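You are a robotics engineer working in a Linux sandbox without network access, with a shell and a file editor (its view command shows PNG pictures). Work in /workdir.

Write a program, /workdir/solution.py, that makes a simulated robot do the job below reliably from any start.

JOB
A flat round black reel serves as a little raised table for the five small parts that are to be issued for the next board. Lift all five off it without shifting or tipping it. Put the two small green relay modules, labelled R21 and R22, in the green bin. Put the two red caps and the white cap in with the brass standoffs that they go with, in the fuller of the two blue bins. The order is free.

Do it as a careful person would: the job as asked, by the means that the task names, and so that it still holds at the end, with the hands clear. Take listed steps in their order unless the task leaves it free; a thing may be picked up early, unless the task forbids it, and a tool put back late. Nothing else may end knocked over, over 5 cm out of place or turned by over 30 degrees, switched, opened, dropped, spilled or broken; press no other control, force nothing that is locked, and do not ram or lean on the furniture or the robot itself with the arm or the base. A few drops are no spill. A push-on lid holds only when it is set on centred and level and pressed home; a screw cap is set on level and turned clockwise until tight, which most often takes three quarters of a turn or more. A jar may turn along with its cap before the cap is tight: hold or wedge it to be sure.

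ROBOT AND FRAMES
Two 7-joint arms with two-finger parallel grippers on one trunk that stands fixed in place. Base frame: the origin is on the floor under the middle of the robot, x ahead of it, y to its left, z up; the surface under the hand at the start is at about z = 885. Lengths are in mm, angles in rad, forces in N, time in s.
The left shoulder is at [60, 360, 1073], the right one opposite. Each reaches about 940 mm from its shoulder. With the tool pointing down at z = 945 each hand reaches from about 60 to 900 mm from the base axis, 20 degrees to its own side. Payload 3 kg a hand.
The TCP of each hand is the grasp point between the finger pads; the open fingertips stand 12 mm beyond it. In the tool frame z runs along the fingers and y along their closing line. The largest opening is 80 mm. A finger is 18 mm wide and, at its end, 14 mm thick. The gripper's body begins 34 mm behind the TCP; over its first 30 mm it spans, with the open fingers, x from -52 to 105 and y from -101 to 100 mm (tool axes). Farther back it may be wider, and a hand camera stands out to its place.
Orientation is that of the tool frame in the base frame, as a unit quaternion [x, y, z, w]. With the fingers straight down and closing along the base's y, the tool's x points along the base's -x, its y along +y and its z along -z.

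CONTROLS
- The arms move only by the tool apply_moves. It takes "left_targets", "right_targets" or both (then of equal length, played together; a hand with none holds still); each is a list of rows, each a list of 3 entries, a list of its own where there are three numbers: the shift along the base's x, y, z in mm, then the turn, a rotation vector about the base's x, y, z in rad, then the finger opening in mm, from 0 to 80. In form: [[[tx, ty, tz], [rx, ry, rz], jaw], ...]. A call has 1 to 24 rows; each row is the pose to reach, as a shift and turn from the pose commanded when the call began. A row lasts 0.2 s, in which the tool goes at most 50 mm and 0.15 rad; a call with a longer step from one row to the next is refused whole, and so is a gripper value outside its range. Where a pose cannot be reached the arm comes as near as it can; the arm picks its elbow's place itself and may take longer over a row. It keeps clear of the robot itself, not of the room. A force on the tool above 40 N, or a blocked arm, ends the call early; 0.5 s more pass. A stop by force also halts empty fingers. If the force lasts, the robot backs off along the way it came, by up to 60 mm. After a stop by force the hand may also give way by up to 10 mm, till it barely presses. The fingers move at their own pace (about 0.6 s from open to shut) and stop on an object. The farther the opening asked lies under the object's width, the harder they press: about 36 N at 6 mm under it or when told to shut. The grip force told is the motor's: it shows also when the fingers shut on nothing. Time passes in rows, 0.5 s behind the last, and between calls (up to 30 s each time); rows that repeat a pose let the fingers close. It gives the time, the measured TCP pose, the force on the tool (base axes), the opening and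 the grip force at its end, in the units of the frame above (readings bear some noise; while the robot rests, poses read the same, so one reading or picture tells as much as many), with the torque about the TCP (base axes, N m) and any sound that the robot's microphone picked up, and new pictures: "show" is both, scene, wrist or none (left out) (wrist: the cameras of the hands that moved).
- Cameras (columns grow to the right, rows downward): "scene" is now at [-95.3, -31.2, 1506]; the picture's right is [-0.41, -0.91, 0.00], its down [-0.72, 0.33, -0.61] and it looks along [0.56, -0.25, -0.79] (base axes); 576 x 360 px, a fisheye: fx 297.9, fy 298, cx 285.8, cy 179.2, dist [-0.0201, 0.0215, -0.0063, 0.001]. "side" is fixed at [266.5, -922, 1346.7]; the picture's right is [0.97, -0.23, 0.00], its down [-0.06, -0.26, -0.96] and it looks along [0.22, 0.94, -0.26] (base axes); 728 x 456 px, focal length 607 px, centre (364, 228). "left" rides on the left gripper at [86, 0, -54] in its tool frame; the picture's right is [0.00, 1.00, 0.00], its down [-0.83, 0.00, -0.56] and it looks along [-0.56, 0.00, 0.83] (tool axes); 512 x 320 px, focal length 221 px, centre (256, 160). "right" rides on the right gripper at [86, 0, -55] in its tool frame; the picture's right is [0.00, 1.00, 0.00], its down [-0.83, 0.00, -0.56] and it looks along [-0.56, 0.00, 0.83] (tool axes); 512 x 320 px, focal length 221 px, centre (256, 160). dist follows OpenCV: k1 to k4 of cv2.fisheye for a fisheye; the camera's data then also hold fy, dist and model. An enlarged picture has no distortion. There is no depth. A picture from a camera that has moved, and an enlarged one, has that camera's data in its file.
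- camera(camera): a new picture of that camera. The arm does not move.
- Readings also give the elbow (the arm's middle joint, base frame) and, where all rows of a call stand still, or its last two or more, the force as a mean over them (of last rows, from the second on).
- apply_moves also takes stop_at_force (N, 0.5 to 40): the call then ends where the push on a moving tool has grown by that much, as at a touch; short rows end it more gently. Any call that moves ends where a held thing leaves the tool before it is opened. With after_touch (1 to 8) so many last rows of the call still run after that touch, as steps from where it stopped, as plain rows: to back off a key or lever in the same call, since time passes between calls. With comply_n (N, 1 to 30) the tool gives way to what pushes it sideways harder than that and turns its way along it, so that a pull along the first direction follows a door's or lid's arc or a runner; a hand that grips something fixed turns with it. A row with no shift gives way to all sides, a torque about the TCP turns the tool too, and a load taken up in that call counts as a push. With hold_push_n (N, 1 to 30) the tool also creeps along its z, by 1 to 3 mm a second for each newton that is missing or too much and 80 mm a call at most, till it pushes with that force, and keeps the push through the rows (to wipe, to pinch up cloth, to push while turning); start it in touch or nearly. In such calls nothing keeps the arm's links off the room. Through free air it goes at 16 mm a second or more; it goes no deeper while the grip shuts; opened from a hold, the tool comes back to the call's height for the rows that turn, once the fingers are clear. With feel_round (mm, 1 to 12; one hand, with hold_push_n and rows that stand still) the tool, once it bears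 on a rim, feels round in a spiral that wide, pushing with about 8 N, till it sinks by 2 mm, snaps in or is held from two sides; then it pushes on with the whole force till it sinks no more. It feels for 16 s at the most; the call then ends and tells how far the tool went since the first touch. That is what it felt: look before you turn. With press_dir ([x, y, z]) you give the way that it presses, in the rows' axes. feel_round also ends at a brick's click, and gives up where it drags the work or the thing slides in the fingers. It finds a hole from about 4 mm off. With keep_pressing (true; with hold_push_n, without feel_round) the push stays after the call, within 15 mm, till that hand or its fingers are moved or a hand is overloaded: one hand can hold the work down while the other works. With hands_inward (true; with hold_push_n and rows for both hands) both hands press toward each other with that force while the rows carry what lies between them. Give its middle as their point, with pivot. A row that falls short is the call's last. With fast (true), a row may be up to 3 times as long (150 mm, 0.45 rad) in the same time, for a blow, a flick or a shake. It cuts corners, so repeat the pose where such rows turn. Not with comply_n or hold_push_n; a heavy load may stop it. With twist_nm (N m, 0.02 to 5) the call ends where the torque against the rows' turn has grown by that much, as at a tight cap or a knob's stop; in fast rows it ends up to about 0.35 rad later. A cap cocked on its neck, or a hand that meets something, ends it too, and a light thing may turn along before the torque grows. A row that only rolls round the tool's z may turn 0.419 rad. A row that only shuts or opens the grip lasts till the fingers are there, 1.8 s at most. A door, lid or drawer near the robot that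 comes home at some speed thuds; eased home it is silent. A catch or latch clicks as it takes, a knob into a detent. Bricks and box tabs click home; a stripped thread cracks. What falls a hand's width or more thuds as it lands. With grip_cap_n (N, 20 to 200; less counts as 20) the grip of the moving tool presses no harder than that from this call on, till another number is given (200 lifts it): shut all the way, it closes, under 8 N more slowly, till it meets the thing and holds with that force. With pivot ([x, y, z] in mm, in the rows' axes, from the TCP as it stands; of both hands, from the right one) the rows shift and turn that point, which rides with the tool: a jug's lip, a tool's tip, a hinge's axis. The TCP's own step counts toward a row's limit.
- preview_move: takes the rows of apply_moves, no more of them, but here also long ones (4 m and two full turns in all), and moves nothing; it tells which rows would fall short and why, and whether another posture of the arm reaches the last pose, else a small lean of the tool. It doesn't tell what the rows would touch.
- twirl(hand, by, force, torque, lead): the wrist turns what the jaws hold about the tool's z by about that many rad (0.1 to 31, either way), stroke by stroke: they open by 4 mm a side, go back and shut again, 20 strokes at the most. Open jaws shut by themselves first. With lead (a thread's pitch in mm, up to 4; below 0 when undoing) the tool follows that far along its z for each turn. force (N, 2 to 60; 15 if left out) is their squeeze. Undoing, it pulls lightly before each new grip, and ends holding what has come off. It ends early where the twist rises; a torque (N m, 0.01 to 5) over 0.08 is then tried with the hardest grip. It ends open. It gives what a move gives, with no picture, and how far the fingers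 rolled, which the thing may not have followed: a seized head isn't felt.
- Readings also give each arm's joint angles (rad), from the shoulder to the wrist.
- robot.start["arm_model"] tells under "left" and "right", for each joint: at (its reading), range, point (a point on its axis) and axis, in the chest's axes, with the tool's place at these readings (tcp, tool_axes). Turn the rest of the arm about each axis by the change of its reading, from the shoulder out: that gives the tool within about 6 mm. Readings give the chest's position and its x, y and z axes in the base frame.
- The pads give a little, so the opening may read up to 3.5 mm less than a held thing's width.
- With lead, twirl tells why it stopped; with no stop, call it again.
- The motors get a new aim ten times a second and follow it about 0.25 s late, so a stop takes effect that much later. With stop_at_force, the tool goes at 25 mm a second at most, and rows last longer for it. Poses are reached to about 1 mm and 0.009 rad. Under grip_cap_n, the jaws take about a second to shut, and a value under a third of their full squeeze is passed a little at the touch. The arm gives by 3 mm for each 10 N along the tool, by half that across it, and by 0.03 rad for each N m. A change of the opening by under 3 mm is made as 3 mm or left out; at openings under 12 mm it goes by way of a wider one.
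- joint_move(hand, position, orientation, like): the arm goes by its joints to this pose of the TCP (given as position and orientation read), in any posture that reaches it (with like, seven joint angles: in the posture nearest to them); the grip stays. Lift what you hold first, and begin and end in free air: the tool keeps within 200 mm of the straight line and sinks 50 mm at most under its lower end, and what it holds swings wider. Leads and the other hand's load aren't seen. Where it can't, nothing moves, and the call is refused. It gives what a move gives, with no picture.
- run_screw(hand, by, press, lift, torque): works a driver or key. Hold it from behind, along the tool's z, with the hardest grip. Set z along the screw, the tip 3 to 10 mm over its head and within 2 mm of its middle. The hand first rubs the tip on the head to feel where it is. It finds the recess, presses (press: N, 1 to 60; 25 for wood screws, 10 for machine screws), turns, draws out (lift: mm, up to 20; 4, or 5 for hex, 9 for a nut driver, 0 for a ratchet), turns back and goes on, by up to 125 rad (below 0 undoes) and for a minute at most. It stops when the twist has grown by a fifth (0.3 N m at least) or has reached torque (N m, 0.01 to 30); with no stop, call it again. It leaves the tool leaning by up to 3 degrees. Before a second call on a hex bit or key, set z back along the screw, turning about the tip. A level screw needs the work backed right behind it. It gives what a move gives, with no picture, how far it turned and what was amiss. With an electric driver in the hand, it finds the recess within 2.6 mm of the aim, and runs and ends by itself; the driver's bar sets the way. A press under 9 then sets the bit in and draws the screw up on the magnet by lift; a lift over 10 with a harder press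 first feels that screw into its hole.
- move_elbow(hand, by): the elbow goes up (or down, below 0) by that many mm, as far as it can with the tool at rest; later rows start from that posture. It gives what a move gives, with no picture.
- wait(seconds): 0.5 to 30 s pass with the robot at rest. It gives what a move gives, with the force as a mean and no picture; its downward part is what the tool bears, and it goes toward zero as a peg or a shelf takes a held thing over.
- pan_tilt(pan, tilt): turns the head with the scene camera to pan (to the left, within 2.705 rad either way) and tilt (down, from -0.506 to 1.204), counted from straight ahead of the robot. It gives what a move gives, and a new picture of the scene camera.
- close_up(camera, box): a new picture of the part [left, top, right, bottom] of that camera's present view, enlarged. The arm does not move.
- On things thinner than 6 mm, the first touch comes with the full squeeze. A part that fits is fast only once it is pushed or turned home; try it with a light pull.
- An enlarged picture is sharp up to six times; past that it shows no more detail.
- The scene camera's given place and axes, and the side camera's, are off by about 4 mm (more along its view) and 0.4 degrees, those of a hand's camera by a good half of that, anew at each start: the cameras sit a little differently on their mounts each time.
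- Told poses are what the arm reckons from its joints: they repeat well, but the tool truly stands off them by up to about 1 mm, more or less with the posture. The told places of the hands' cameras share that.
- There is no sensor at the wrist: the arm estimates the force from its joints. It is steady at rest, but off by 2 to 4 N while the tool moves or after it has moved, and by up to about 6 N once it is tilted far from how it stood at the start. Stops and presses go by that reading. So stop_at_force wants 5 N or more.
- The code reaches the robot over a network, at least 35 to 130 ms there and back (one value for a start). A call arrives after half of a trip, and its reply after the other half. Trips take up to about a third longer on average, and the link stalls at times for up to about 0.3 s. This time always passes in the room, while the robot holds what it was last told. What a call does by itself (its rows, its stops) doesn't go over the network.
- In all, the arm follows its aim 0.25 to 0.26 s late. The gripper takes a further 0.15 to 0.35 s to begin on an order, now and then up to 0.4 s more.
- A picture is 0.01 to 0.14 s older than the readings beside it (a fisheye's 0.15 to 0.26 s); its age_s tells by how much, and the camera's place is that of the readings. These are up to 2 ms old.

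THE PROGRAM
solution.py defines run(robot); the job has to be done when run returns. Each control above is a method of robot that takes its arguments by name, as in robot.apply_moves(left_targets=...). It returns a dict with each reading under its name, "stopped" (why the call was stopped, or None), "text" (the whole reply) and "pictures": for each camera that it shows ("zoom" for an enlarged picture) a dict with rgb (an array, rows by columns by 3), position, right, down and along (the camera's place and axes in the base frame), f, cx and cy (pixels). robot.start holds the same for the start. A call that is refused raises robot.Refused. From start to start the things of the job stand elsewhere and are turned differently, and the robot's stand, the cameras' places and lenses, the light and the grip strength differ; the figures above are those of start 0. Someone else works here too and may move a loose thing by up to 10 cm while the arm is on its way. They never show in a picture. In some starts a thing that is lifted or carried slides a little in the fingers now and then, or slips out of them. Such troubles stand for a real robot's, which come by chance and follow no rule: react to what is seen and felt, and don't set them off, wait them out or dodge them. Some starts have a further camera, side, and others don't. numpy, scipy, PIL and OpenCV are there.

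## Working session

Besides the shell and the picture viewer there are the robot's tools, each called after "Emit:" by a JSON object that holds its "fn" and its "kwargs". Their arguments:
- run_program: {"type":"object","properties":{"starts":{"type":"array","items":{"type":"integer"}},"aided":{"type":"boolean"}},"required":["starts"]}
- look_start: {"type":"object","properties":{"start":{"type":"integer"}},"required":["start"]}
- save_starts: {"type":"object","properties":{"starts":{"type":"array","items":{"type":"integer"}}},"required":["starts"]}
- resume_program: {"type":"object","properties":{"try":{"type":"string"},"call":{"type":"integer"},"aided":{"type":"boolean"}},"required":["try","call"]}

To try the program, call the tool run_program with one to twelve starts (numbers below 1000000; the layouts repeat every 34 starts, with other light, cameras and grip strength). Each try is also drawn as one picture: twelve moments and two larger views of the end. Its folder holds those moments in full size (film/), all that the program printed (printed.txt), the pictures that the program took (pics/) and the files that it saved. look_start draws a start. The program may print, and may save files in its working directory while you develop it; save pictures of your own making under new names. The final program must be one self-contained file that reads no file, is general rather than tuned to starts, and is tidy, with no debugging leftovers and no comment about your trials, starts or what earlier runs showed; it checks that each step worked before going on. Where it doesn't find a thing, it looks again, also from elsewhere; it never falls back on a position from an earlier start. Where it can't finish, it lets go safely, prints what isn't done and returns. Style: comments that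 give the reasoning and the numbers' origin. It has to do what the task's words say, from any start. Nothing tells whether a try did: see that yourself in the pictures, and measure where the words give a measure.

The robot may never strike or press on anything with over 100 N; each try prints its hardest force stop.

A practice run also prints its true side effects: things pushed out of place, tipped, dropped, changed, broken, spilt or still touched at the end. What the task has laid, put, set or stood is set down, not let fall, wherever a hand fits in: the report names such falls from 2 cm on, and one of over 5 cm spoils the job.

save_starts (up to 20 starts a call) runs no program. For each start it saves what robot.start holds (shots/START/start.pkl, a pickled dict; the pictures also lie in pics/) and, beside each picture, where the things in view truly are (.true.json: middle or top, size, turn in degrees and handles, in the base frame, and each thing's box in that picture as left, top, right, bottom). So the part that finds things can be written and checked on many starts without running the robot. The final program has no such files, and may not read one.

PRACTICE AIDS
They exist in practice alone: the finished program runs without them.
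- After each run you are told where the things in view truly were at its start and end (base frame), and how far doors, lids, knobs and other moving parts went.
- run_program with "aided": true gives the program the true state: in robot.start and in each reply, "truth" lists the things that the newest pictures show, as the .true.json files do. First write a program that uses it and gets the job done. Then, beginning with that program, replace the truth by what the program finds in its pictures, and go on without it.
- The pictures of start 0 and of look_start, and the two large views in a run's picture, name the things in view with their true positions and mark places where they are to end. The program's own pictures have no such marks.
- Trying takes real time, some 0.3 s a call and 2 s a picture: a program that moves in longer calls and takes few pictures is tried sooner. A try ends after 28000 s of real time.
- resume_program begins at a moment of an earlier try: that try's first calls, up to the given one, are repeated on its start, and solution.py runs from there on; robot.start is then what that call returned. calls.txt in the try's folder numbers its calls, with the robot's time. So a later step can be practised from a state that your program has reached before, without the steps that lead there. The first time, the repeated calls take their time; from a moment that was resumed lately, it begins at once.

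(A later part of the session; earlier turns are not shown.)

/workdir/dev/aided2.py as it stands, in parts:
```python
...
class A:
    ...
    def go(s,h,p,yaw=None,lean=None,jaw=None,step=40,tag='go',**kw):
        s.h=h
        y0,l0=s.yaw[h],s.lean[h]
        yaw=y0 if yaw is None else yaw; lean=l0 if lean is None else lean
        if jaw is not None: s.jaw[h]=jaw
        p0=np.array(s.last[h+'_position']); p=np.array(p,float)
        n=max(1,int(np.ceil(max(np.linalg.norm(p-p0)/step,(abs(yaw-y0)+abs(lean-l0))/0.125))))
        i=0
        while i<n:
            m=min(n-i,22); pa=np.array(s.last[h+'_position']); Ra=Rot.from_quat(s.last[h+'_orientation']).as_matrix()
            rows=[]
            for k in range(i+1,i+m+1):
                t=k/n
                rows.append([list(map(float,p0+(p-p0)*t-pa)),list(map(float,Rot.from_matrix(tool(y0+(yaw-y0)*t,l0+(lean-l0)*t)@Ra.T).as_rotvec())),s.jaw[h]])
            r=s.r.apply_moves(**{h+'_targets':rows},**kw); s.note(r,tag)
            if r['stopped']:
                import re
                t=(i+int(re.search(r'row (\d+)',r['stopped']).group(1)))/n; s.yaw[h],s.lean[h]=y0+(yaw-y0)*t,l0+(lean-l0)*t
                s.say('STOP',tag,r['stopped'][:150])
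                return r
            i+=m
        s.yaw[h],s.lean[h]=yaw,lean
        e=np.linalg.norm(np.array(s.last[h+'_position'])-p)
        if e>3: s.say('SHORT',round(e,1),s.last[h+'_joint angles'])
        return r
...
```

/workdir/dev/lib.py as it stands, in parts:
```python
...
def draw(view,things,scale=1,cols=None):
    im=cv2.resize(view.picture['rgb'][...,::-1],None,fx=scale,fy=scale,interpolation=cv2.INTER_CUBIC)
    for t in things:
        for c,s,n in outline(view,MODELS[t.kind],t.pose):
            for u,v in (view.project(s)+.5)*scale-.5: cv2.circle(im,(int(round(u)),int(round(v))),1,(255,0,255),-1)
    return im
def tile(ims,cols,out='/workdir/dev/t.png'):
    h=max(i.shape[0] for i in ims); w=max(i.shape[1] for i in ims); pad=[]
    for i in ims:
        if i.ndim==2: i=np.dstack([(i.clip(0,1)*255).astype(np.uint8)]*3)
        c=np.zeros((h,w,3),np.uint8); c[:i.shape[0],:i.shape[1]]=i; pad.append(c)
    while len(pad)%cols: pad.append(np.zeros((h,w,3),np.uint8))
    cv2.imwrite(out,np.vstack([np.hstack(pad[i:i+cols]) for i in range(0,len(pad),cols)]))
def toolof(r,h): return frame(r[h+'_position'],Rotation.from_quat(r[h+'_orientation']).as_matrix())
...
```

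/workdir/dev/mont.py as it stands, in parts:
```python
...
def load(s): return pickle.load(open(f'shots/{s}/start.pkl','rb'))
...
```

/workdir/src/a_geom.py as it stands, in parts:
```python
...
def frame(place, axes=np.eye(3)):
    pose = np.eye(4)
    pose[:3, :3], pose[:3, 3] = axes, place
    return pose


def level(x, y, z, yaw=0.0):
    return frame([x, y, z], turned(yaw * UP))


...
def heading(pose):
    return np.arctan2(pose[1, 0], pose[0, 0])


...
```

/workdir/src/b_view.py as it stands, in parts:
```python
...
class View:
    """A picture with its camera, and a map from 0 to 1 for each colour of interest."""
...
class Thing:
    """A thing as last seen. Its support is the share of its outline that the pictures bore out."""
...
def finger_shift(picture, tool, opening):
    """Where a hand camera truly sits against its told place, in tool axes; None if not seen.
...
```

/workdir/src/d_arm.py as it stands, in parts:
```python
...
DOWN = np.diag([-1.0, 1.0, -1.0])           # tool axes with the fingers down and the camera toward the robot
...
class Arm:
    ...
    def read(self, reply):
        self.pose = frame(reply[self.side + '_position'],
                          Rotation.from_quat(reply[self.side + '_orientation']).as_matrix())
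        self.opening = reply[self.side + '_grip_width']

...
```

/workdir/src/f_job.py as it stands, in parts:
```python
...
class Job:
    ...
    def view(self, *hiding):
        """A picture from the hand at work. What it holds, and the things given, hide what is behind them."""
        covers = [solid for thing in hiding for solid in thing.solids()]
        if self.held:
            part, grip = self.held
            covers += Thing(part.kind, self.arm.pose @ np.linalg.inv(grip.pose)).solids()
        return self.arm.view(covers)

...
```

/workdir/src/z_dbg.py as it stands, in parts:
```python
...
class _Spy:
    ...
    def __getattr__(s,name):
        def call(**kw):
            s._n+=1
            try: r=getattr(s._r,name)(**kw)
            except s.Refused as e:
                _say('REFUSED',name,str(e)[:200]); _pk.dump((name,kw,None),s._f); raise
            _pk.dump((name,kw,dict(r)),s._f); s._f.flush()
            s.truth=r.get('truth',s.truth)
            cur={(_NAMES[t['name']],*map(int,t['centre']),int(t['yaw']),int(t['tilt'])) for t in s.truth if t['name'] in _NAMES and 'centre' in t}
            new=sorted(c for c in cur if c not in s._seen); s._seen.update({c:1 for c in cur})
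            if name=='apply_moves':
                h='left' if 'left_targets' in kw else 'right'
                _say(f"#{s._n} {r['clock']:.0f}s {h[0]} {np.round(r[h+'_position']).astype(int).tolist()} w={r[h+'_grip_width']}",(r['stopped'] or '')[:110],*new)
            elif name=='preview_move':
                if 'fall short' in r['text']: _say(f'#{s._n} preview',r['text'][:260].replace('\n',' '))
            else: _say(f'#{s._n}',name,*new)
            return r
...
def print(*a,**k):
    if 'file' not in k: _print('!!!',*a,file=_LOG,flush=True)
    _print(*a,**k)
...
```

```bash
cd /workdir && for s in 6 29 22; do echo == $s; tail -n +9 runs/014_start$s/log.txt | cut -c1-220 | grep -v "camera$"; done
```

```text
== 6
    find_fixtures [reel] -> [<reel [420.0, -100.5, 964.5] y2 t0 s0.87>] 
    find_fixtures [green bin] -> [<green bin [460.9, 66.4, 885.0] y-154 t0 s0.93> <green bin [1157.9, -105.5, 885.0] y96 t0 s0.58> <green bin [837.3, -530.9, 885.0] y-88 t0 s0.66>] 
#11 20s r [442, 66, 1085] w=80.1 
    find_fixtures [green bin] -> [<green bin [459.7, 72.4, 885.0] y-153 t0 s0.87>] 
    find_fixtures [blue bin] -> [<blue bin [791.0, -115.8, 913.0] y-90 t0 s0.71> <blue bin [910.7, -120.9, 913.0] y-88 t0 s0.59>] 
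#13 26s r [339, -648, 1249] w=80.1 
#14 pan_tilt
    find_fixtures [blue bin] -> [<blue bin [793.4, -115.6, 913.0] y-89 t0 s0.73> <blue bin [912.4, -120.8, 913.0] y-88 t0 s0.57>] 
#16 29s r [340, -648, 1250] w=80.1 
#17 pan_tilt
    find_fixtures [blue bin] -> [<blue bin [797.0, -116.0, 913.0] y-89 t0 s0.72> <blue bin [917.4, -121.0, 913.0] y-90 t0 s0.61>] 
#19 32s r [340, -648, 1250] w=80.1 
#20 pan_tilt
    find_fixtures [blue bin] -> [<blue bin [787.9, -114.3, 913.0] y-89 t0 s0.70> <blue bin [905.3, -120.0, 913.0] y-86 t0 s0.61>] 
#22 36s r [340, -648, 1250] w=80.1 
!!! Giving up: the blue bin was not found.
#23 37s r [340, -648, 1250] w=80.1 
!!! Not done: ['module', 'red cap', 'white cap']
== 29
    find_fixtures [reel] -> [<reel [370.5, -50.3, 964.6] y-0 t0 s0.84>] 
    find_fixtures [green bin] -> [<green bin [376.8, 129.8, 885.0] y-130 t0 s0.97> <green bin [1103.9, -52.4, 885.0] y97 t0 s0.55> <green bin [711.3, -535.4, 885.0] y8 t0 s0.59>] 
#11 21s r [356, 130, 1084] w=80.0 
    find_fixtures [green bin] -> [<green bin [373.2, 125.6, 885.0] y-128 t0 s0.94>] 
    find_fixtures [blue bin] -> [<blue bin [743.3, -58.5, 913.0] y-90 t0 s0.72> <blue bin [860.0, -63.8, 913.0] y-90 t0 s0.60>] 
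#13 27s r [339, -648, 1250] w=80.0 
#14 pan_tilt
    find_fixtures [blue bin] -> [<blue bin [743.2, -58.5, 913.0] y-90 t0 s0.72> <blue bin [859.8, -64.5, 913.0] y-87 t0 s0.58>] 
#16 31s r [340, -648, 1250] w=80.0 
#17 pan_tilt
    find_fixtures [blue bin] -> [<blue bin [741.4, -59.5, 913.0] y-90 t0 s0.74> <blue bin [858.5, -65.9, 913.0] y-87 t0 s0.62>] 
#19 34s r [340, -649, 1250] w=80.0 
#20 pan_tilt
    find_fixtures [blue bin] -> [<blue bin [745.2, -60.5, 913.0] y-90 t0 s0.71> <blue bin [860.8, -65.2, 913.0] y-87 t0 s0.62>] 
#22 38s r [341, -647, 1250] w=80.0 
!!! Giving up: the blue bin was not found.
#23 40s r [339, -648, 1250] w=80.0 
!!! Not done: ['module', 'red cap', 'white cap']
== 22
    find_fixtures [reel] -> [<reel [420.0, -49.7, 964.7] y1 t0 s0.87>] 
    find_fixtures [green bin] -> [<green bin [469.3, 210.5, 885.0] y115 t0 s0.90> <green bin [826.0, -464.5, 885.0] y88 t0 s0.67>] 
#11 22s r [450, 221, 1084] w=80.0 
#12 camera ('pot', 420, -50, 918, -90, 0)
    find_fixtures [green bin] -> [<green bin [467.6, 211.5, 885.0] y114 t0 s0.81>] 
    find_fixtures [blue bin] -> [<blue bin [787.6, -57.7, 913.0] y-90 t0 s0.67> <blue bin [901.0, -62.2, 913.0] y-88 t0 s0.64>] 
#13 28s r [345, -609, 1242] w=80.0 
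#14 29s r [341, -648, 1250] w=80.0 
#15 pan_tilt
    find_fixtures [blue bin] -> [<blue bin [787.9, -58.5, 913.0] y-90 t0 s0.67> <blue bin [900.6, -62.6, 913.0] y-88 t0 s0.61>] 
#17 32s r [341, -648, 1250] w=80.0 
#18 pan_tilt
    find_fixtures [blue bin] -> [<blue bin [785.4, -57.2, 913.0] y-90 t0 s0.69> <blue bin [897.1, -61.5, 913.0] y-89 t0 s0.61>] 
#20 35s r [340, -648, 1250] w=80.0 
#21 pan_tilt
    find_fixtures [blue bin] -> [<blue bin [787.9, -61.8, 913.0] y-90 t0 s0.70> <blue bin [900.7, -66.1, 913.0] y-89 t0 s0.59>] 
#23 39s r [340, -648, 1250] w=80.0 
!!! Giving up: the blue bin was not found.
#24 40s r [340, -648, 1250] w=80.0 
!!! Not done: ['module', 'red cap', 'white cap']
```

```bash
cd /workdir && cat > dev/log.sh <<'E'
#!/bin/bash
# usage: log.sh run from to   (condensed log)
grep -v "camera$" runs/$1/log.txt | awk '/preview/{n++; if(n>1) next} !/preview/{if(n>1) print "   ("n" previews failed)"; n=0} {print}' | sed -n "${2:-1},${3:-9999}p" | cut -c1-${4:-200}
E
chmod +x dev/log.sh; dev/log.sh 014_start11 14 135
```

```text
#17 30s r [783, -170, 1107] w=80.2 
    find_fixtures [blue bin] -> [<blue bin [691.6, -112.8, 912.4] y-90 t0 s0.87> <blue bin [811.3, -117.4, 919.7] y-90 t0 s0.71>] 
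#20 35s r [319, -101, 1076] w=80.2  ('pot', 320, -100, 918, -90, 0)
    fit [reel] -> <reel [320.6, -101.7, 964.8] y6 t0 s0.77> 
    find_parts [module] -> [<module [356.3, -148.5, 964.8] y-90 t0 s0.89> <module [355.9, -54.4, 964.8] y-89 t0 s0.77>] 
    find_parts [red cap] -> [<red cap [275.2, -161.8, 964.8] y-1 t0 s1.00> <red cap [275.6, -41.5, 964.8] y-3 t0 s1.00>] 
    find_parts [white cap] -> [<white cap [250.0, -101.8, 964.8] y1 t0 s0.68>] 
#22 43s r [338, -601, 1235] w=80.2 
#23 44s r [341, -648, 1250] w=80.2 
    plan [] -> <grip w15.2 [14.0, 3.1, 16.6] c0.0 y0> (15.3s)
#25 50s l [359, -162, 1013] w=27.4 
#26 51s l [359, -162, 1013] w=27.4 
    fit [module] -> <module [353.6, -146.6, 964.8] y-90 t0 s0.81> 
#28 54s l [357, -162, 982] w=27.4 
    fit [module] -> <module [354.0, -146.8, 964.8] y-89 t0 s0.78> 
#30 55s l [357, -162, 982] w=14.1  ('mod', 353, -147, 977, -90, 0)
#31 56s l [357, -160, 1000] w=14.1  ('mod', 353, -145, 995, -90, 1)
    spots [module] -> [[6.42 left [285.0, 49.0, 905.0]] [4.07 left [341.0, 47.0, 905.0]]] 
#33 60s l [285, 49, 960] w=14.1  ('mod', 282, 64, 955, -92, 0)
    fit [green bin] -> <green bin [300.8, 63.4, 885.0] y178 t0 s0.77> 
#35 61s l [287, 49, 954] w=14.1  ('mod', 283, 64, 949, -92, 0)
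#36 64s l [287, 50, 905] w=14.1  ('mod', 283, 65, 900, -92, 0)
#37 66s l [287, 50, 905] w=21.3 
#38 67s l [287, 50, 920] w=21.3 
#39 68s l [286, 50, 960] w=21.3 
#41 71s l [301, 66, 1040] w=80.2 
    fit [green bin] -> <green bin [300.2, 63.3, 885.0] y178 t0 s0.80> 
    find_parts [module green] -> [<module [283.9, 65.6, 888.0] y-94 t0 s0.92>] 
#44 74s l [320, -100, 1075] w=80.2 
    fit [reel] -> <reel [320.1, -98.9, 964.8] y8 t0 s0.86> 
    find_parts [module] -> [<module [355.1, -52.5, 964.8] y-90 t0 s0.83>] 
    find_parts [red cap] -> [<red cap [275.3, -159.2, 964.8] y4 t0 s1.00> <red cap [274.6, -39.0, 964.8] y3 t0 s1.00>] 
    find_parts [white cap] -> [<white cap [248.0, -100.7, 964.8] y-2 t0 s0.89> <white cap [337.7, -81.0, 964.8] y13 t0 s0.61>] 
    plan [] -> <grip w18.9 [14.0, 5.1, 16.6] c0.7 y-90> (4.1s)
#47 82s l [360, -66, 1014] w=30.8 
    fit [module] -> <module [352.6, -53.1, 964.8] y-88 t0 s0.77> 
#49 85s l [358, -67, 980] w=30.8 
    fit [module] -> <module [352.1, -53.5, 964.8] y-88 t0 s0.63> 
#51 86s l [359, -67, 981] w=18.2  ('mod', 355, -53, 977, -89, 0)
#52 88s l [358, -67, 1001] w=18.2  ('mod', 354, -53, 997, -90, 1)
    spots [module] -> [[-4.20 left [344.0, 77.0, 933.0]] [-4.20 left [312.0, 78.0, 933.0]]] 
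#54 92s l [344, 77, 988] w=18.2  ('mod', 329, 74, 984, -3, 0)
    fit [green bin] -> <green bin [302.1, 63.0, 885.0] y178 t0 s0.97> 
#56 93s l [346, 77, 982] w=18.2  ('mod', 332, 74, 978, -2, 0)
#57 96s l [346, 77, 933] w=18.2  ('mod', 331, 74, 929, -2, 0)
#58 98s l [345, 77, 988] w=18.2  ('mod', 331, 74, 983, -2, 0)
#60 100s l [303, 163, 1053] w=18.2  ('mod', 289, 160, 1049, -2, 5)
    find_fixtures [green bin] -> [<green bin [301.4, 62.5, 885.0] y178 t0 s0.99>] 
    spots [module] -> [[-4.20 left [345.0, 76.0, 933.0]] [-4.20 left [313.0, 77.0, 933.0]]] 
#63 103s l [344, 76, 988] w=18.2  ('mod', 330, 73, 984, -3, 0)
    fit [green bin] -> <green bin [302.3, 62.9, 885.0] y178 t0 s0.97> 
#65 104s l [346, 77, 983] w=18.2  ('mod', 332, 75, 979, -2, 0)
#66 107s l [346, 77, 932] w=18.2  ('mod', 332, 74, 928, -2, 0)
#67 108s l [345, 76, 988] w=18.2  ('mod', 331, 73, 984, -3, 0)
#69 110s l [304, 162, 1052] w=18.2  ('mod', 290, 159, 1048, -2, 6)
    find_fixtures [green bin] -> [<green bin [301.4, 62.3, 885.0] y178 t0 s0.96>] 
    spots [module] -> [[-4.20 left [345.0, 76.0, 933.0]] [-4.20 left [313.0, 77.0, 933.0]]] 
#72 113s l [345, 76, 988] w=18.2  ('mod', 331, 74, 984, -2, 0)
    fit [green bin] -> <green bin [302.1, 62.8, 885.0] y178 t0 s0.98> 
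#74 114s l [345, 76, 983] w=18.2  ('mod', 331, 74, 979, -2, 0)
#75 118s l [346, 77, 932] w=18.2 
#76 119s l [346, 76, 988] w=18.2  ('mod', 332, 74, 983, -2, 0)
#78 121s l [304, 161, 1053] w=18.2  ('mod', 290, 159, 1049, -2, 6)
    find_fixtures [green bin] -> [<green bin [301.5, 62.2, 885.0] y178 t0 s0.97>] 
    spots [module] -> [[-4.20 left [345.0, 76.0, 933.0]] [-4.20 left [313.0, 77.0, 933.0]]] 
#81 124s l [345, 76, 988] w=18.2  ('mod', 331, 73, 983, -3, 0)
    fit [green bin] -> <green bin [302.3, 63.1, 885.0] y178 t0 s0.97> 
#83 125s l [345, 77, 983] w=18.2 
#84 128s l [346, 77, 933] w=18.2 
#85 130s l [346, 77, 987] w=18.2 
#87 132s l [304, 162, 1053] w=18.2  ('mod', 290, 159, 1049, -2, 5)
    find_fixtures [green bin] -> [<green bin [301.5, 62.1, 885.0] y178 t0 s0.97>] 
!!! Trying again: no way was found to set the module down in the green bin.
#89 136s l [358, -67, 1002] w=18.2  ('mod', 354, -53, 998, -89, 0)
#90 139s l [358, -67, 981] w=18.2 
#91 141s l [358, -67, 981] w=25.5 
#92 142s l [358, -67, 996] w=25.5 
#93 143s l [358, -67, 1036] w=25.5 
#95 146s l [322, -99, 1076] w=79.4 
    fit [reel] -> <reel [318.7, -100.1, 964.8] y8 t0 s0.88> 
    find_parts [module] -> [<module [353.5, -53.0, 964.8] y-88 t0 s0.74>] 
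    find_parts [red cap] -> [<red cap [273.4, -40.2, 964.8] y2 t0 s1.00> <red cap [273.8, -160.6, 964.8] y-5 t0 s0.96>] 
    find_parts [white cap] -> [<white cap [248.4, -100.7, 964.8] y-2 t0 s0.85>] 
    plan [] -> <grip w15.2 [14.0, 3.1, 16.6] c0.0 y0> (5.0s)
#98 155s l [357, -67, 1013] w=27.0 
    fit [module] -> <module [355.0, -52.5, 964.8] y-89 t0 s0.90> 
#100 157s l [358, -66, 981] w=27.0 
    fit [module] -> <module [355.1, -52.7, 964.8] y-89 t0 s0.85> 
#102 159s l [358, -66, 982] w=14.1  ('mod', 354, -53, 977, -89, 0)
#103 160s l [359, -66, 1001] w=14.1  ('mod', 355, -53, 996, -89, 1)
    spots [module] -> [[3.34 left [343.0, 47.0, 905.0]] [-4.70 left [303.0, 48.0, 933.0]]] 
#105 163s l [343, 47, 960] w=14.1  ('mod', 339, 60, 954, -92, 4)
    fit [green bin] -> <green bin [301.0, 63.4, 885.0] y178 t0 s0.78> 
#107 164s l [343, 49, 954] w=14.1  ('mod', 339, 62, 948, -92, 4)
#108 168s l [343, 48, 908] w=14.1 stopped in row 14 (left hand): the force on the tool changed by as much as was asked; the commanded pose now l ('gbin', 300, 62, 907, 178, 0) ('mod', 339, 61, 902, -9
#109 169s l [343, 48, 908] w=21.3  ('mod', 339, 61, 900, -92, 0)
#110 170s l [343, 48, 923] w=21.3 
#111 171s l [343, 48, 963] w=21.3 
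#113 174s l [302, 66, 1040] w=80.2 
    fit [green bin] -> <green bin [301.2, 63.0, 885.0] y178 t0 s0.82> 
    find_parts [module green] -> [<module [284.7, 65.4, 888.0] y-94 t0 s0.88> <module [341.1, 61.8, 888.0] y-93 t0 s0.85>] 
#116 177s l [319, -98, 1076] w=80.2 
    fit [reel] -> <reel [320.3, -99.1, 964.8] y10 t0 s0.98> 
    find_parts [module] -> [] 
    find_parts [red cap] -> [<red cap [275.6, -159.2, 964.8] y-4 t0 s1.00> <red cap [274.8, -39.1, 964.8] y2 t0 s1.00>] 
    find_parts [white cap] -> [<white cap [248.3, -100.5, 964.8] y-3 t0 s0.95>] 
    plan [] -> <grip w18.0 [-0.0, -0.0, 15.5] c0.0 y154> 
#119 184s l [279, -154, 1043] w=30.0 
#120 186s l [275, -160, 1012] w=30.0 
    fit [red cap] -> <red cap [272.8, -159.5, 964.8] y-4 t0 s1.00> 
#122 188s l [273, -159, 982] w=30.0 
    fit [red cap] -> <red cap [273.3, -159.4, 964.8] y-11 t0 s1.00> 
#124 190s l [272, -159, 981] w=16.7 
#125 191s l [273, -159, 1000] w=16.7  ('red', 275, -161, 993, -90, 1)
    spots [red cap] -> [[3.54 left [811.0, -82.0, 948.0]] [3.53 left [799.0, -82.0, 957.0]]] 
#127 197s l [812, -82, 1002] w=16.7  ('red', 817, -85, 997, -93, 28)
    fit [blue bin] -> <blue bin [809.7, -118.3, 919.7] y-90 t0 s0.44> 
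#130 202s l [713, -68, 1069] w=16.7  ('red', 715, -65, 1062, 22, 8)
#131 205s l [666, -65, 1086] w=16.7  ('red', 664, -63, 1079, 90, 5)
    find_fixtures [blue bin] -> [<blue bin [688.6, -107.2, 913.0] y-90 t0 s0.87>] 
#134 207s l [668, -61, 1087] w=16.7  ('red', 666, -59, 1080, 87, 6)
    find_fixtures [blue bin] -> [<blue bin [688.5, -107.4, 913.0] y-90 t0 s0.79>] 
```

```bash
cd /workdir && cat >> dev/lib.py <<'E'
def replay(run):
    out=[]
    with open(f'/workdir/runs/{run}/replies.pkl','rb') as f:
        while True:
            try: out.append(pickle.load(f))
            except EOFError: return out
def views_of(run):
    """call number -> View, calibrated as the program does"""
    calls=replay(run)
    class R:
        start=calls[0][2]
        def camera(s,camera): return s.reply
    r=R(); arms={h:Arm(r,h) for h in ('left','right')}; V={}
    for n,(name,kw,rep) in enumerate(calls):
        if rep is None: continue
        if name=='apply_moves':
            for a in arms.values(): a.read(rep)
        if name=='camera':
            r.reply=rep
            V[n]=arms[kw['camera']].view() if kw['camera'] in arms else View(rep['pictures'][kw['camera']])
            V[n].truth=rep.get('truth',[])
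            if kw['camera'] in arms: V[n].tool=arms[kw['camera']].pose
    return V
E
cat > dev/v1.py <<'E'
exec(open('/workdir/dev/lib.py').read())
V=views_of('014_start11'); print(list(V))
T=[Thing('blue bin',level(811,-114.5,913,-np.pi/2)),Thing('blue bin',level(691,-111,913,-np.pi/2))]
ks=[k for k in V if k in (16,18,128,132)]
print(ks)
tile([draw(V[k],T,2)[60:560,200:840] for k in ks],2)
E
python3 dev/v1.py
```

```text
[4, 7, 9, 12, 16, 18, 21, 27, 29, 34, 42, 45, 48, 50, 55, 61, 64, 70, 73, 79, 82, 88, 96, 99, 101, 106, 114, 117, 121, 123, 128, 132, 135, 137, 140, 143, 145, 148, 151, 153, 156, 159, 168, 234, 298, 362, 427, 491, 555, 620]
[16, 18, 128, 132]
```

View /workdir/dev/t.png

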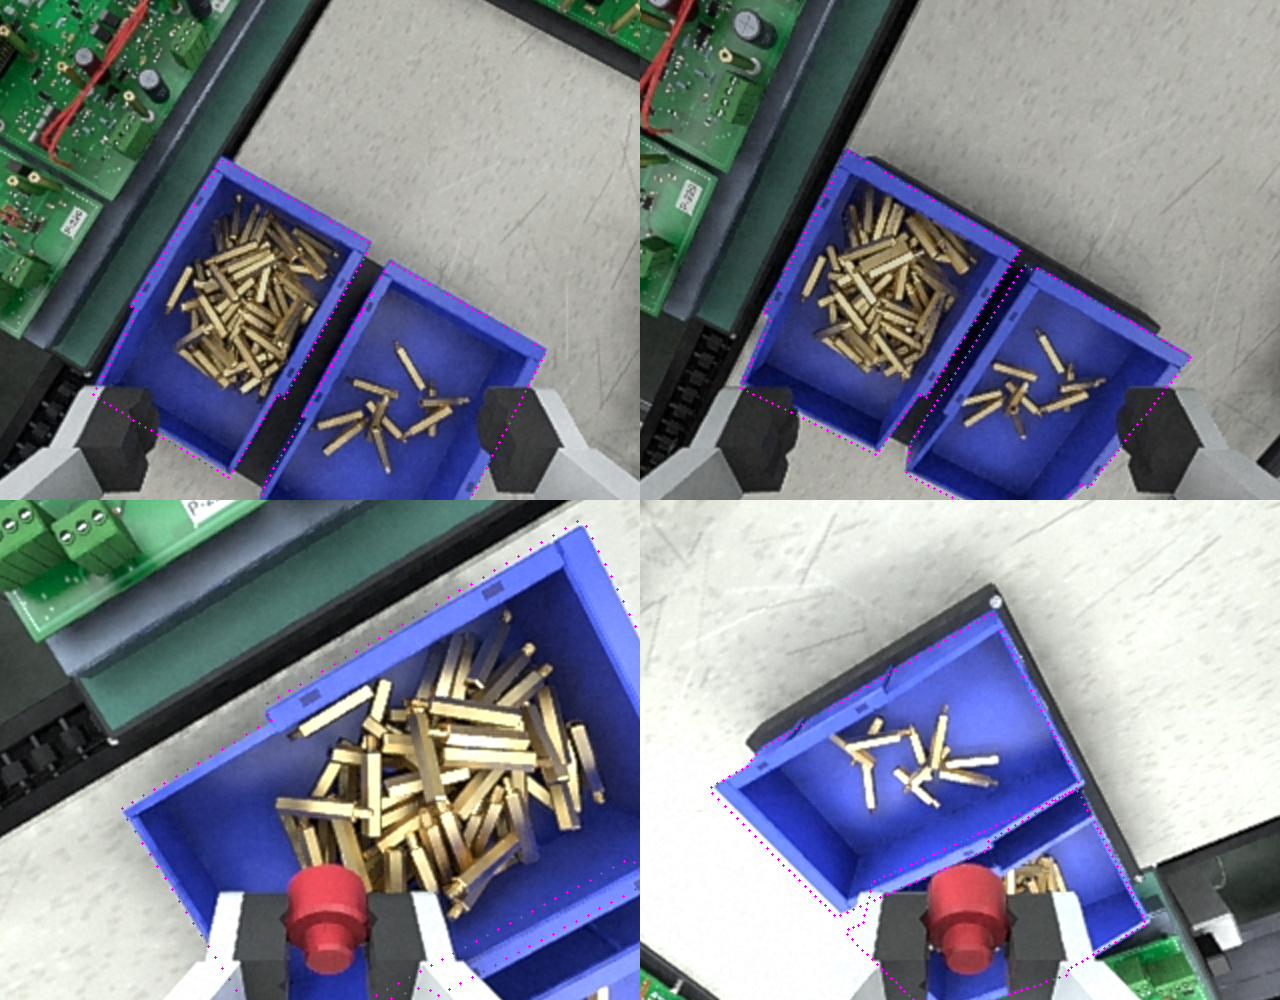

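```bash
cd /workdir && dev/log.sh 014_start21 14 85 170; grep preview runs/014_start21/log.txt | cut -c14-200 | sed 's/row [0-9, ]*(/(/; s/short by.*//' | sort | uniq -c | sort -rn | head -8
```

```text
#17 33s r [797, -96, 1106] w=79.9 
    find_fixtures [blue bin] -> [<blue bin [694.4, -61.1, 913.8] y-89 t0 s0.86> <blue bin [813.4, -64.5, 912.3] y-90 t0 s0.66>] 
#20 38s r [320, -52, 1075] w=79.9 
    fit [reel] -> <reel [321.4, -49.9, 964.2] y0 t0 s0.83> 
    find_parts [module] -> [<module [356.8, -97.1, 964.2] y-90 t0 s0.72> <module [356.7, -3.0, 964.2] y-90 t0 s0.66>] 
    find_parts [red cap] -> [<red cap [275.7, -110.5, 964.2] y0 t0 s1.00> <red cap [276.2, 10.4, 964.2] y-4 t0 s0.96>] 
    find_parts [white cap] -> [<white cap [251.4, -50.2, 964.2] y-3 t0 s0.78> <white cap [372.2, -33.9, 964.2] y21 t0 s0.70>] 
    plan [] -> <grip w15.2 [14.0, 3.1, 16.6] c0.0 y180> (6.3s)
#23 46s r [360, -111, 1013] w=27.4 
    fit [module] -> <module [355.6, -96.5, 964.2] y-90 t0 s0.84> 
#25 50s r [358, -111, 981] w=27.4 
    fit [module] -> <module [355.8, -95.5, 964.2] y-90 t0 s0.83> 
#27 51s r [358, -111, 981] w=14.4  ('mod', 354, -97, 977, -90, 0)
#28 53s r [359, -110, 1001] w=14.4  ('mod', 355, -96, 996, -90, 0)
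    spots [module] -> [[5.04 right [267.0, 149.0, 905.0]] [3.76 right [278.0, 104.0, 905.0]]] 
#30 54s r [347, -77, 1040] w=0.0 stopped in row 4 (right hand): the held thing left the tool; the commanded pose is now the measured one ('mod', 347, -107, 977, -110, 0)
!!! Trying again: the module slipped out of the fingers.
#32 58s r [321, -52, 1075] w=79.9 
    fit [reel] -> <reel [320.4, -51.6, 964.2] y4 t0 s0.73> 
    find_parts [module] -> [<module [355.9, -4.4, 964.2] y-90 t0 s0.80> <module [348.4, -108.8, 964.2] y-111 t0 s0.79>] 
    find_parts [red cap] -> [<red cap [274.8, -111.7, 964.2] y1 t0 s1.00> <red cap [275.3, 8.6, 964.2] y-1 t0 s1.00>] 
    find_parts [white cap] -> [<white cap [249.7, -51.3, 964.2] y9 t0 s0.67>] 
    plan [] -> <grip w15.2 [14.0, 3.1, 16.6] c0.0 y180> (4.9s)
#35 64s r [359, -18, 1013] w=27.2 
    fit [module] -> <module [355.8, -2.7, 964.2] y-90 t0 s0.85> 
#37 67s r [359, -17, 981] w=27.2 
    fit [module] -> <module [356.2, -2.0, 964.2] y-91 t0 s0.84> 
#39 69s r [359, -17, 981] w=14.4 
#40 70s r [359, -16, 1001] w=14.4  ('mod', 355, -2, 997, -91, 1)
    spots [module] -> [[5.04 right [267.0, 149.0, 905.0]] [3.76 right [278.0, 104.0, 905.0]]] 
#42 76s r [267, 149, 959] w=14.4  ('mod', 281, 153, 956, 180, 0)
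#43 camera ('mod', 281, 153, 956, -180, 0)
    fit [green bin] -> <green bin [282.1, 118.9, 885.0] y90 t0 s0.71> 
#44 77s r [268, 148, 955] w=14.4  ('mod', 283, 152, 951, 180, 0)
#45 80s r [268, 149, 904] w=14.4  ('mod', 282, 153, 901, 180, 0)
#46 81s r [268, 149, 904] w=21.4  ('mod', 282, 153, 900, 180, 0)
#47 83s r [268, 148, 920] w=21.4 
#48 84s r [268, 149, 960] w=21.4 
#50 87s r [276, 119, 1040] w=79.9 
    fit [green bin] -> <green bin [281.0, 119.7, 885.0] y90 t0 s0.96> 
    find_parts [module green] -> [<module [280.2, 151.5, 888.0] y180 t0 s0.83>] 
#53 90s r [318, -52, 1075] w=79.9 
    fit [reel] -> <reel [318.3, -50.7, 964.2] y3 t0 s0.96> 
    find_parts [module] -> [<module [346.6, -107.9, 964.2] y-110 t0 s0.70>] 
    find_parts [red cap] -> [<red cap [273.1, -111.1, 964.2] y2 t0 s1.00> <red cap [273.3, 9.7, 964.2] y-2 t0 s1.00>] 
    find_parts [white cap] -> [<white cap [247.9, -50.4, 964.2] y-5 t0 s1.00>] 
#55 preview right hand would fall short: row 7, 8, 9, 10 (row 7: joint 3, 7 at its end (1 is at the shoulder); short by 22.0 mm and 1.431 rad; another posture of the arm 
   (4 previews failed)
#59 97s r [340, -648, 1250] w=79.9 
    plan [] -> <grip w15.2 [14.0, 3.1, 18.5] c1.5 y0> (16.2s)
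#61 103s l [347, -115, 1014] w=27.2 
    fit [module] -> <module [347.3, -110.1, 964.2] y-110 t0 s0.79> 
#63 106s l [346, -124, 982] w=27.2 
    fit [module] -> <module [347.6, -110.4, 964.2] y-110 t0 s0.77> 
#65 108s l [346, -124, 983] w=14.4  ('mod', 348, -107, 977, -110, 0)
#66 109s l [346, -124, 1002] w=14.4  ('mod', 347, -108, 996, -110, 0)
    spots [module] -> [[-0.70 left [284.0, 77.0, 912.0]] [-6.47 left [267.0, 150.0, 934.0]]] 
#68 113s l [284, 77, 968] w=14.4  ('mod', 280, 93, 962, -90, 0)
    fit [green bin] -> <green bin [283.2, 118.8, 885.0] y90 t0 s0.86> 
#70 114s l [286, 76, 963] w=14.4  ('mod', 282, 92, 957, -90, 0)
#71 117s l [286, 75, 912] w=14.4  ('mod', 282, 91, 906, -90, 0)
#72 119s l [286, 75, 912] w=21.4  ('mod', 282, 91, 901, -90, 1)
#73 120s l [286, 75, 928] w=21.4 
#74 121s l [286, 76, 967] w=21.4 
#76 124s l [281, 124, 1041] w=79.7 
    fit [green bin] -> <green bin [283.1, 119.3, 885.0] y90 t0 s0.79> 
    find_parts [module green] -> [<module [282.1, 151.5, 888.0] y179 t0 s0.89> <module [283.0, 90.6, 888.0] y-91 t0 s0.83>] 
#79 128s l [318, -49, 1074] w=79.7 
    fit [reel] -> <reel [320.1, -49.2, 964.2] y1 t0 s1.00> 
    find_parts [module] -> [] 
    find_parts [red cap] -> [<red cap [274.6, 10.5, 964.2] y3 t0 s1.00> <red cap [275.6, -109.8, 964.2] y-2 t0 s0.96>] 
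    find_parts [white cap] -> [<white cap [248.0, -51.2, 964.2] y-4 t0 s0.84>] 
    194 right hand would fall short: (row 5: joint 3, 7 at its end (1 is at the shoulder); 
    152 right hand would fall short: (row 8: the arm is stretched; 
     62 right hand would fall short: (row 7: joint 7 at its end (1 is at the shoulder); 
     56 right hand would fall short: (row 8: joint 7 at its end (1 is at the shoulder); 
     48 right hand would fall short: (row 7: the arm is stretched; 
      8 right hand would fall short: (row 4: joint 3, 7 at its end (1 is at the shoulder); 
      6 ight hand would fall short: (row 8: joint 7 at its end (1 is at the shoulder); 
      5 ight hand would fall short: (row 7: joint 7 at its end (1 is at the shoulder); 
```

```bash
cd /workdir && dev/log.sh 014_start7 6 62 190;  grep preview runs/014_start7/log.txt | head -8 | cut -c1-200
```

```text
#8 17s r [238, -46, 1066] w=79.9 
    find_fixtures [reel] -> [<reel [319.5, -49.2, 964.0] y-0 t0 s0.86>] 
    find_fixtures [green bin] -> [<green bin [286.2, 390.8, 885.0] y91 t0 s0.91> <green bin [748.5, -435.1, 885.0] y-178 t0 s0.61> <green bin [1026.8, -227.3, 885.0] y81 t0 s0.56>] 
#11 22s r [268, 402, 1084] w=79.9 
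    find_fixtures [green bin] -> [<green bin [285.8, 385.4, 885.0] y91 t0 s0.80>] 
    find_fixtures [blue bin] -> [<blue bin [690.0, -53.4, 913.0] y-90 t0 s0.74> <blue bin [807.3, -57.6, 913.0] y-90 t0 s0.60>] 
#13 preview right hand would fall short: row 6, 7, 8 (row 6: the arm is stretched; short by 91.0 mm and 3.805 rad; another posture of the arm reaches the last pose)
#15 28s r [542, 141, 1105] w=79.9 
#16 33s r [752, -58, 1118] w=79.9 
#18 35s r [803, -86, 1107] w=79.9 
    find_fixtures [blue bin] -> [<blue bin [692.9, -62.5, 912.3] y-90 t0 s0.69> <blue bin [813.6, -66.4, 912.3] y-90 t0 s0.56>] 
#21 39s r [321, -50, 1075] w=79.9 
    fit [reel] -> <reel [321.4, -51.2, 964.0] y-5 t0 s0.84> 
    find_parts [module] -> [<module [356.8, -4.0, 964.0] y-90 t0 s0.66> <module [357.1, -98.3, 964.0] y-90 t0 s0.66>] 
    find_parts [red cap] -> [<red cap [276.1, -111.8, 964.0] y-2 t0 s1.00> <red cap [276.6, 9.5, 964.0] y-2 t0 s1.00>] 
    find_parts [white cap] -> [<white cap [250.5, -50.8, 964.0] y-7 t0 s0.85>] 
    plan [] -> <grip w15.2 [14.0, 3.1, 16.6] c0.0 y180> (6.3s)
#24 47s r [360, -18, 1013] w=27.0 
    fit [module] -> <module [355.6, -2.6, 964.0] y-90 t0 s0.82> 
#26 50s r [359, -16, 980] w=27.0 
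    fit [module] -> <module [355.7, -1.8, 964.0] y-89 t0 s0.82> 
#28 52s r [359, -16, 980] w=14.0  ('mod', 354, -3, 977, -89, 0)
#29 53s r [359, -17, 1001] w=14.0  ('mod', 354, -3, 997, -90, 0)
    spots [module] -> [[7.67 right [300.0, 350.0, 905.0]] [7.55 right [272.0, 347.0, 905.0]]] 
#31 58s r [301, 350, 959] w=14.0  ('mod', 287, 345, 955, 1, 0)
    fit [green bin] -> <green bin [288.8, 383.8, 885.0] y91 t0 s0.81> 
#33 59s r [303, 349, 955] w=14.0  ('mod', 289, 344, 951, 1, 1)
#34 62s r [303, 348, 904] w=14.0  ('mod', 289, 343, 900, 1, 0)
#35 64s r [303, 348, 904] w=21.2 
#36 65s r [304, 348, 919] w=21.2 
#37 66s r [304, 348, 959] w=21.2 
#38 preview right hand would fall short: row 2, 3 (row 2: the arm would meet the other arm; short by 12.0 mm and 0.192 rad; no clear posture reaches the last pose from here; it does with the
   (2 previews failed)
#41 71s r [288, 389, 1040] w=79.9 
    fit [green bin] -> <green bin [288.5, 385.3, 885.0] y91 t0 s0.86> 
    find_parts [module green] -> [<module [290.9, 344.9, 888.0] y1 t0 s0.67>] 
#44 76s r [323, -52, 1074] w=79.9 
    fit [reel] -> <reel [321.9, -50.4, 964.0] y-6 t0 s0.87> 
    find_parts [module] -> [<module [357.5, -97.6, 964.0] y-90 t0 s0.67>] 
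    find_parts [red cap] -> [<red cap [276.6, -110.4, 964.0] y1 t0 s1.00> <red cap [276.9, 10.1, 964.0] y3 t0 s1.00>] 
    find_parts [white cap] -> [<white cap [251.5, -50.3, 964.0] y2 t0 s0.89>] 
    plan [] -> <grip w15.2 [14.0, 3.1, 18.5] c1.5 y180> (4.3s)
#47 85s r [360, -119, 1014] w=26.6 
#48 86s r [360, -120, 1014] w=26.6 
#49 camera ('pot', 320, -50, 918, -90, 0)
    fit [module] -> <module [356.0, -96.1, 964.0] y-91 t0 s0.84> 
#50 88s r [359, -110, 982] w=26.6 
    fit [module] -> <module [355.9, -94.6, 964.0] y-90 t0 s0.80> 
#52 90s r [359, -110, 982] w=14.0 
#53 91s r [359, -110, 1003] w=14.0  ('mod', 354, -97, 997, -90, 0)
    spots [module] -> [[4.40 right [291.0, 394.0, 912.0]] [1.53 right [274.0, 415.0, 906.0]]] 
#55 97s r [292, 395, 968] w=14.0  ('mod', 287, 408, 962, -89, 0)
    fit [green bin] -> <green bin [287.7, 375.8, 885.0] y91 t0 s0.82> 
#58 99s r [290, 286, 1053] w=14.0  ('mod', 286, 296, 1043, -89, 20)
    find_fixtures [green bin] -> [] 
#60 preview right hand would fall short: row 2, 3 (row 2: the arm would meet the other arm; short by 20.0 mm and 0.209 rad; no clear posture reaches the last pose from here; it does with the
#62 102s r [236, 300, 1053] w=14.0  ('mod', 238, 312, 1043, -121, 21)
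#13 preview right hand would fall short: row 6, 7, 8 (row 6: the arm is stretched; short by 91.0 mm and 3.805 rad; another posture of the arm reaches the last pose)
#38 preview right hand would fall short: row 2, 3 (row 2: the arm would meet the other arm; short by 12.0 mm and 0.192 rad; no clear posture reaches the last pose from here; it does with the tool turn
#39 preview right hand would fall short: row 2, 3 (row 2: the arm would meet the other arm; short by 6.0 mm and 0.122 rad; no clear posture reaches the last pose from here; it does with the tool turne
#60 preview right hand would fall short: row 2, 3 (row 2: the arm would meet the other arm; short by 20.0 mm and 0.209 rad; no clear posture reaches the last pose from here; it does with the tool turn
#84 preview right hand would fall short: row 6 (row 6: the arm is stretched; short by 7.0 mm and 0.017 rad; another posture of the arm reaches the last pose)
#98 preview right hand would fall short: row 3, 4 (row 3: the arm would meet the other arm; short by 20.0 mm and 0.209 rad; no clear posture reaches the last pose from here; it does with the tool turn
#122 preview right hand would fall short: row 6 (row 6: the arm is stretched; short by 7.0 mm and 0.017 rad; no clear posture reaches the last pose from here; it does with the tool turned by [0.367, 0
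#136 preview right hand would fall short: row 2, 3 (row 2: the arm would meet the other arm; short by 20.0 mm and 0.209 rad; no clear posture reaches the last pose from here; it does with the tool tur
```

```bash
cd /workdir && cat > dev/j.py <<'E'
exec(open('/workdir/dev/lib.py').read())
C=replay(sys.argv[1]); lo,hi=int(sys.argv[2]),int(sys.argv[3])
if len(sys.argv)>4:
    am=C[0][2]['arm_model']; print({k:(v if k not in('left','right') else '...') for k,v in am.items()})
    r=am['right']; print(r if not isinstance(r,dict) else {k:v for k,v in r.items()})
for n,(name,kw,r) in enumerate(C):
    if name=='apply_moves' and lo<=n<=hi:
        h='left' if 'left_targets' in kw else 'right'; T=toolof(r,h)
        print(n,h[0],np.round(T[:3,3]),'yaw %.2f'%heading(T@frame([0,0,0],DOWN)),'z',T[:3,2],np.array(r[h+'_joint angles']),np.round(r[h+'_elbow']))
E
python3 dev/j.py 014_start21 0 100 m | awk 'NR<=2 || !(seen[$3 $4]++ && 0)' | cut -c1-1200 | awk 'NR<=2||NR%2==1||/ 1250/'
```

```text
{'left': '...', 'right': '...'}
{'at': [0.1124, 0.0075, 0.08831, 1.72508, -0.00192, 1.40831, 0.20124], 'range': [[-2.86234, 2.86234], [-1.72788, 1.72788], [-2.86234, 2.86234], [0.10472, 3.03687], [-2.86234, 2.86234], [-0.57596, 3.12414], [-3.64774, 2.07694]], 'point': [[60.0, -360.0, 0.0], [60.0, -360.0, 0.0], [62.3, -359.7, 316.0], [143.2, -343.3, 315.4], [527.6, -265.1, 335.0], [527.6, -265.1, 335.0], [613.9, -247.6, 228.1]], 'axis': [[0.0, 0.0, 1.0], [-0.1122, 0.9937, 0.0], [0.0074, 0.0008, 1.0], [-0.1994, 0.9799, 0.0007], [0.9671, 0.1969, -0.1609], [-0.1997, 0.9799, -0.0013], [0.0011, -0.0011, -1.0]], 'slides': [False, False, False, False, False, False, False], 'tcp': [614.0, -247.7, 128.1], 'tool_axes': [[-1.0, 0.0002, -0.0011], [0.0002, 1.0, -0.0011], [0.0011, -0.0011, -1.0]]}
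1 l [ 340.  648. 1250.] yaw 0.00 z [ 0.  0. -1.] [ 0.   -0.61 -0.57  2.08 -0.31  1.59 -0.49] [ -64.  404. 1372.]
2 r [ 340. -648. 1250.] yaw 0.00 z [ 0. -0. -1.] [-0.2  -0.55 -0.44  2.09 -0.22  1.56 -0.58] [ -46. -374. 1382.]
6 r [ 307.  -50. 1096.] yaw 0.00 z [-0.57  0.   -0.82] [ 0.13 -0.23  0.53  2.21  0.46  1.65  0.53] [  50. -319. 1397.]
11 r [ 263.  118. 1084.] yaw -0.00 z [-0.57 -0.   -0.82] [0.16 0.14 0.86 1.93 0.41 1.46 0.92] [ 146. -282. 1378.]
15 r [ 747.  -67. 1119.] yaw 2.62 z [ 0.56 -0.32 -0.77] [ 0.01  0.51  0.66  1.48 -1.06  1.12 -1.62] [ 271. -307. 1317.]
20 r [ 320.  -52. 1075.] yaw 2.61 z [ 0.52 -0.3  -0.8 ] [ 0.15 -0.7   0.9   2.6  -0.14  0.95 -1.59] [-111. -321. 1348.]
25 r [ 358. -111.  981.] yaw 1.57 z [-0. -0. -1.] [ 0.02 -0.45  0.7   2.68  0.38  0.85 -1.16] [ -20. -308. 1385.]
28 r [ 359. -110. 1001.] yaw 1.57 z [ 0. -0. -1.] [ 0.03 -0.48  0.68  2.66  0.38  0.91 -1.16] [ -32. -311. 1383.]
32 r [ 321.  -52. 1075.] yaw 1.34 z [-0.14 -0.59 -0.8 ] [-0.18 -0.13  1.13  2.1  -0.14  1.69 -0.4 ] [  69. -286. 1391.]
37 r [359. -17. 981.] yaw 1.57 z [ 0.  0. -1.] [-0.04 -0.24  0.89  2.49  0.26  0.81 -0.9 ] [  39. -295. 1392.]
40 r [ 359.  -16. 1001.] yaw 1.56 z [-0.   -0.01 -1.  ] [-0.05 -0.29  0.9   2.46  0.28  0.89 -0.92] [  23. -293. 1391.]
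44 r [268. 148. 955.] yaw -0.01 z [-0.  0. -1.] [-0.73 -0.5   1.86  2.16  0.62  0.93  0.76] [ -15. -186. 1339.]
46 r [268. 149. 904.] yaw -0.01 z [-0.  0. -1.] [-0.84 -0.58  2.    2.18  0.73  0.85  0.7 ] [ -17. -160. 1319.]
48 r [268. 149. 960.] yaw -0.01 z [-0.  0. -1.] [-0.72 -0.5   1.84  2.16  0.62  0.94  0.77] [ -16. -187. 1339.]
53 r [ 318.  -52. 1075.] yaw -0.01 z [-0.6  0.  -0.8] [-1.2   0.4   1.97  2.23  0.13  1.51  0.86] [ 164. -418. 1377.]
59 r [ 340. -648. 1250.] yaw -0.00 z [-0.  0. -1.] [-2.09  1.37  2.39  1.97 -0.96  2.19  0.17] [ -39. -646. 1196.]
61 l [ 347. -115. 1014.] yaw -1.92 z [-0.08 -0.23 -0.97] [ 0.9   0.02  0.09  2.24  0.29  0.75 -1.13] [ 110.  285. 1387.]
65 l [ 346. -124.  983.] yaw -1.92 z [-0.09 -0.23 -0.97] [ 0.9   0.09  0.1   2.24  0.31  0.68 -1.15] [ 122.  268. 1380.]
68 l [284.  77. 968.] yaw -1.58 z [-0.   -0.25 -0.97] [ 0.87 -0.5   0.01  2.92  0.32  0.55 -0.96] [   9.  418. 1390.]
71 l [286.  75. 912.] yaw -1.57 z [ 0.   -0.25 -0.97] [ 0.95 -0.3  -0.04  2.94  0.44  0.33 -1.06] [  55.  374. 1399.]
73 l [286.  75. 928.] yaw -1.57 z [ 0.   -0.25 -0.97] [ 0.92 -0.36 -0.02  2.94  0.39  0.39 -1.02] [  42.  387. 1398.]
76 l [ 281.  124. 1041.] yaw -1.57 z [ 0.   0.6 -0.8] [ 0.66 -0.33  0.35  2.47 -0.25  1.52 -0.54] [  21.  354. 1397.]
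81 l [ 340.  648. 1250.] yaw 0.00 z [-0.  0. -1.] [ 0.1  -0.64 -0.63  2.08 -0.36  1.61 -0.44] [ -71.  422. 1366.]
```

```bash
cd /workdir && cat > dev/v1.py <<'E'
exec(open('/workdir/dev/lib.py').read())
V=views_of('014_start7')
T=[Thing('green bin',level(287,384,885,np.radians(91))),Thing('module',level(355,-97,965,-np.pi/2)),Thing('module',level(355,-3,965,-np.pi/2))]
ks=[32,56,49,51]
tile([draw(V[k],T[:1] if k in(32,56) else T[1:2],1.5)[:,64:704] for k in ks],2)
for run in ['014_start7','014_start11','014_start21','014_start14','014_start19']:
    C=replay(run)
    for h in ('left','right'):
        pose=toolof(C[0][2],h); w=C[0][2][h+'_grip_width']; S=[finger_shift(C[0][2]['pictures'][h],pose,w)]
        for n,(name,kw,r) in enumerate(C):
            if name=='apply_moves': pose=toolof(r,h); w=r[h+'_grip_width']
            if name=='camera' and kw['camera']==h and w>75 and len(S)<4: S.append(finger_shift(r['pictures'][h],pose,w))
        print(run,h,*S)
E
python3 dev/v1.py
```

```text
014_start7 left [-1.27 -2.87 -2.7 ]
014_start7 right [ 0.2  -1.4   3.15] [-0.47 -1.77  3.28] [ 0.2  -1.77  3.03] [-0.35 -1.77  3.03]
014_start11 left [-1.52 -3.92  2.85] [-1.52 -2.2   2.48] [-1.52 -2.32  2.23] [-0.35 -2.07  3.53]
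014_start11 right [ 5.13 -1.52 -2.32] [ 4.45 -1.27 -2.57] [ 5.25 -1.52 -2.2 ] [ 4.33 -1.15 -2.62]
014_start21 left [ 2.23 -1.65 -3.  ] [ 4.33 -1.65 -1.95] [ 4.2  -1.95 -1.65]
014_start21 right [-0.05 -0.47  2.98] [-0.72 -0.17  2.6 ] [ 0.08 -0.47  2.85] [-0.85  0.2   2.73]
014_start14 left [-0.35 -1.77  1.13]
014_start14 right [0.33 0.45 0.58] [-0.47  0.33  0.33] [0.33 0.33 0.33] [-0.17  0.33  0.08]
014_start19 left [-2.45 -0.85  0.63]
014_start19 right [ 2.18  2.35 -0.17] [ 0.88  2.35 -0.22] [2.05 2.23 0.33] [ 1.25  2.23 -0.22]
```

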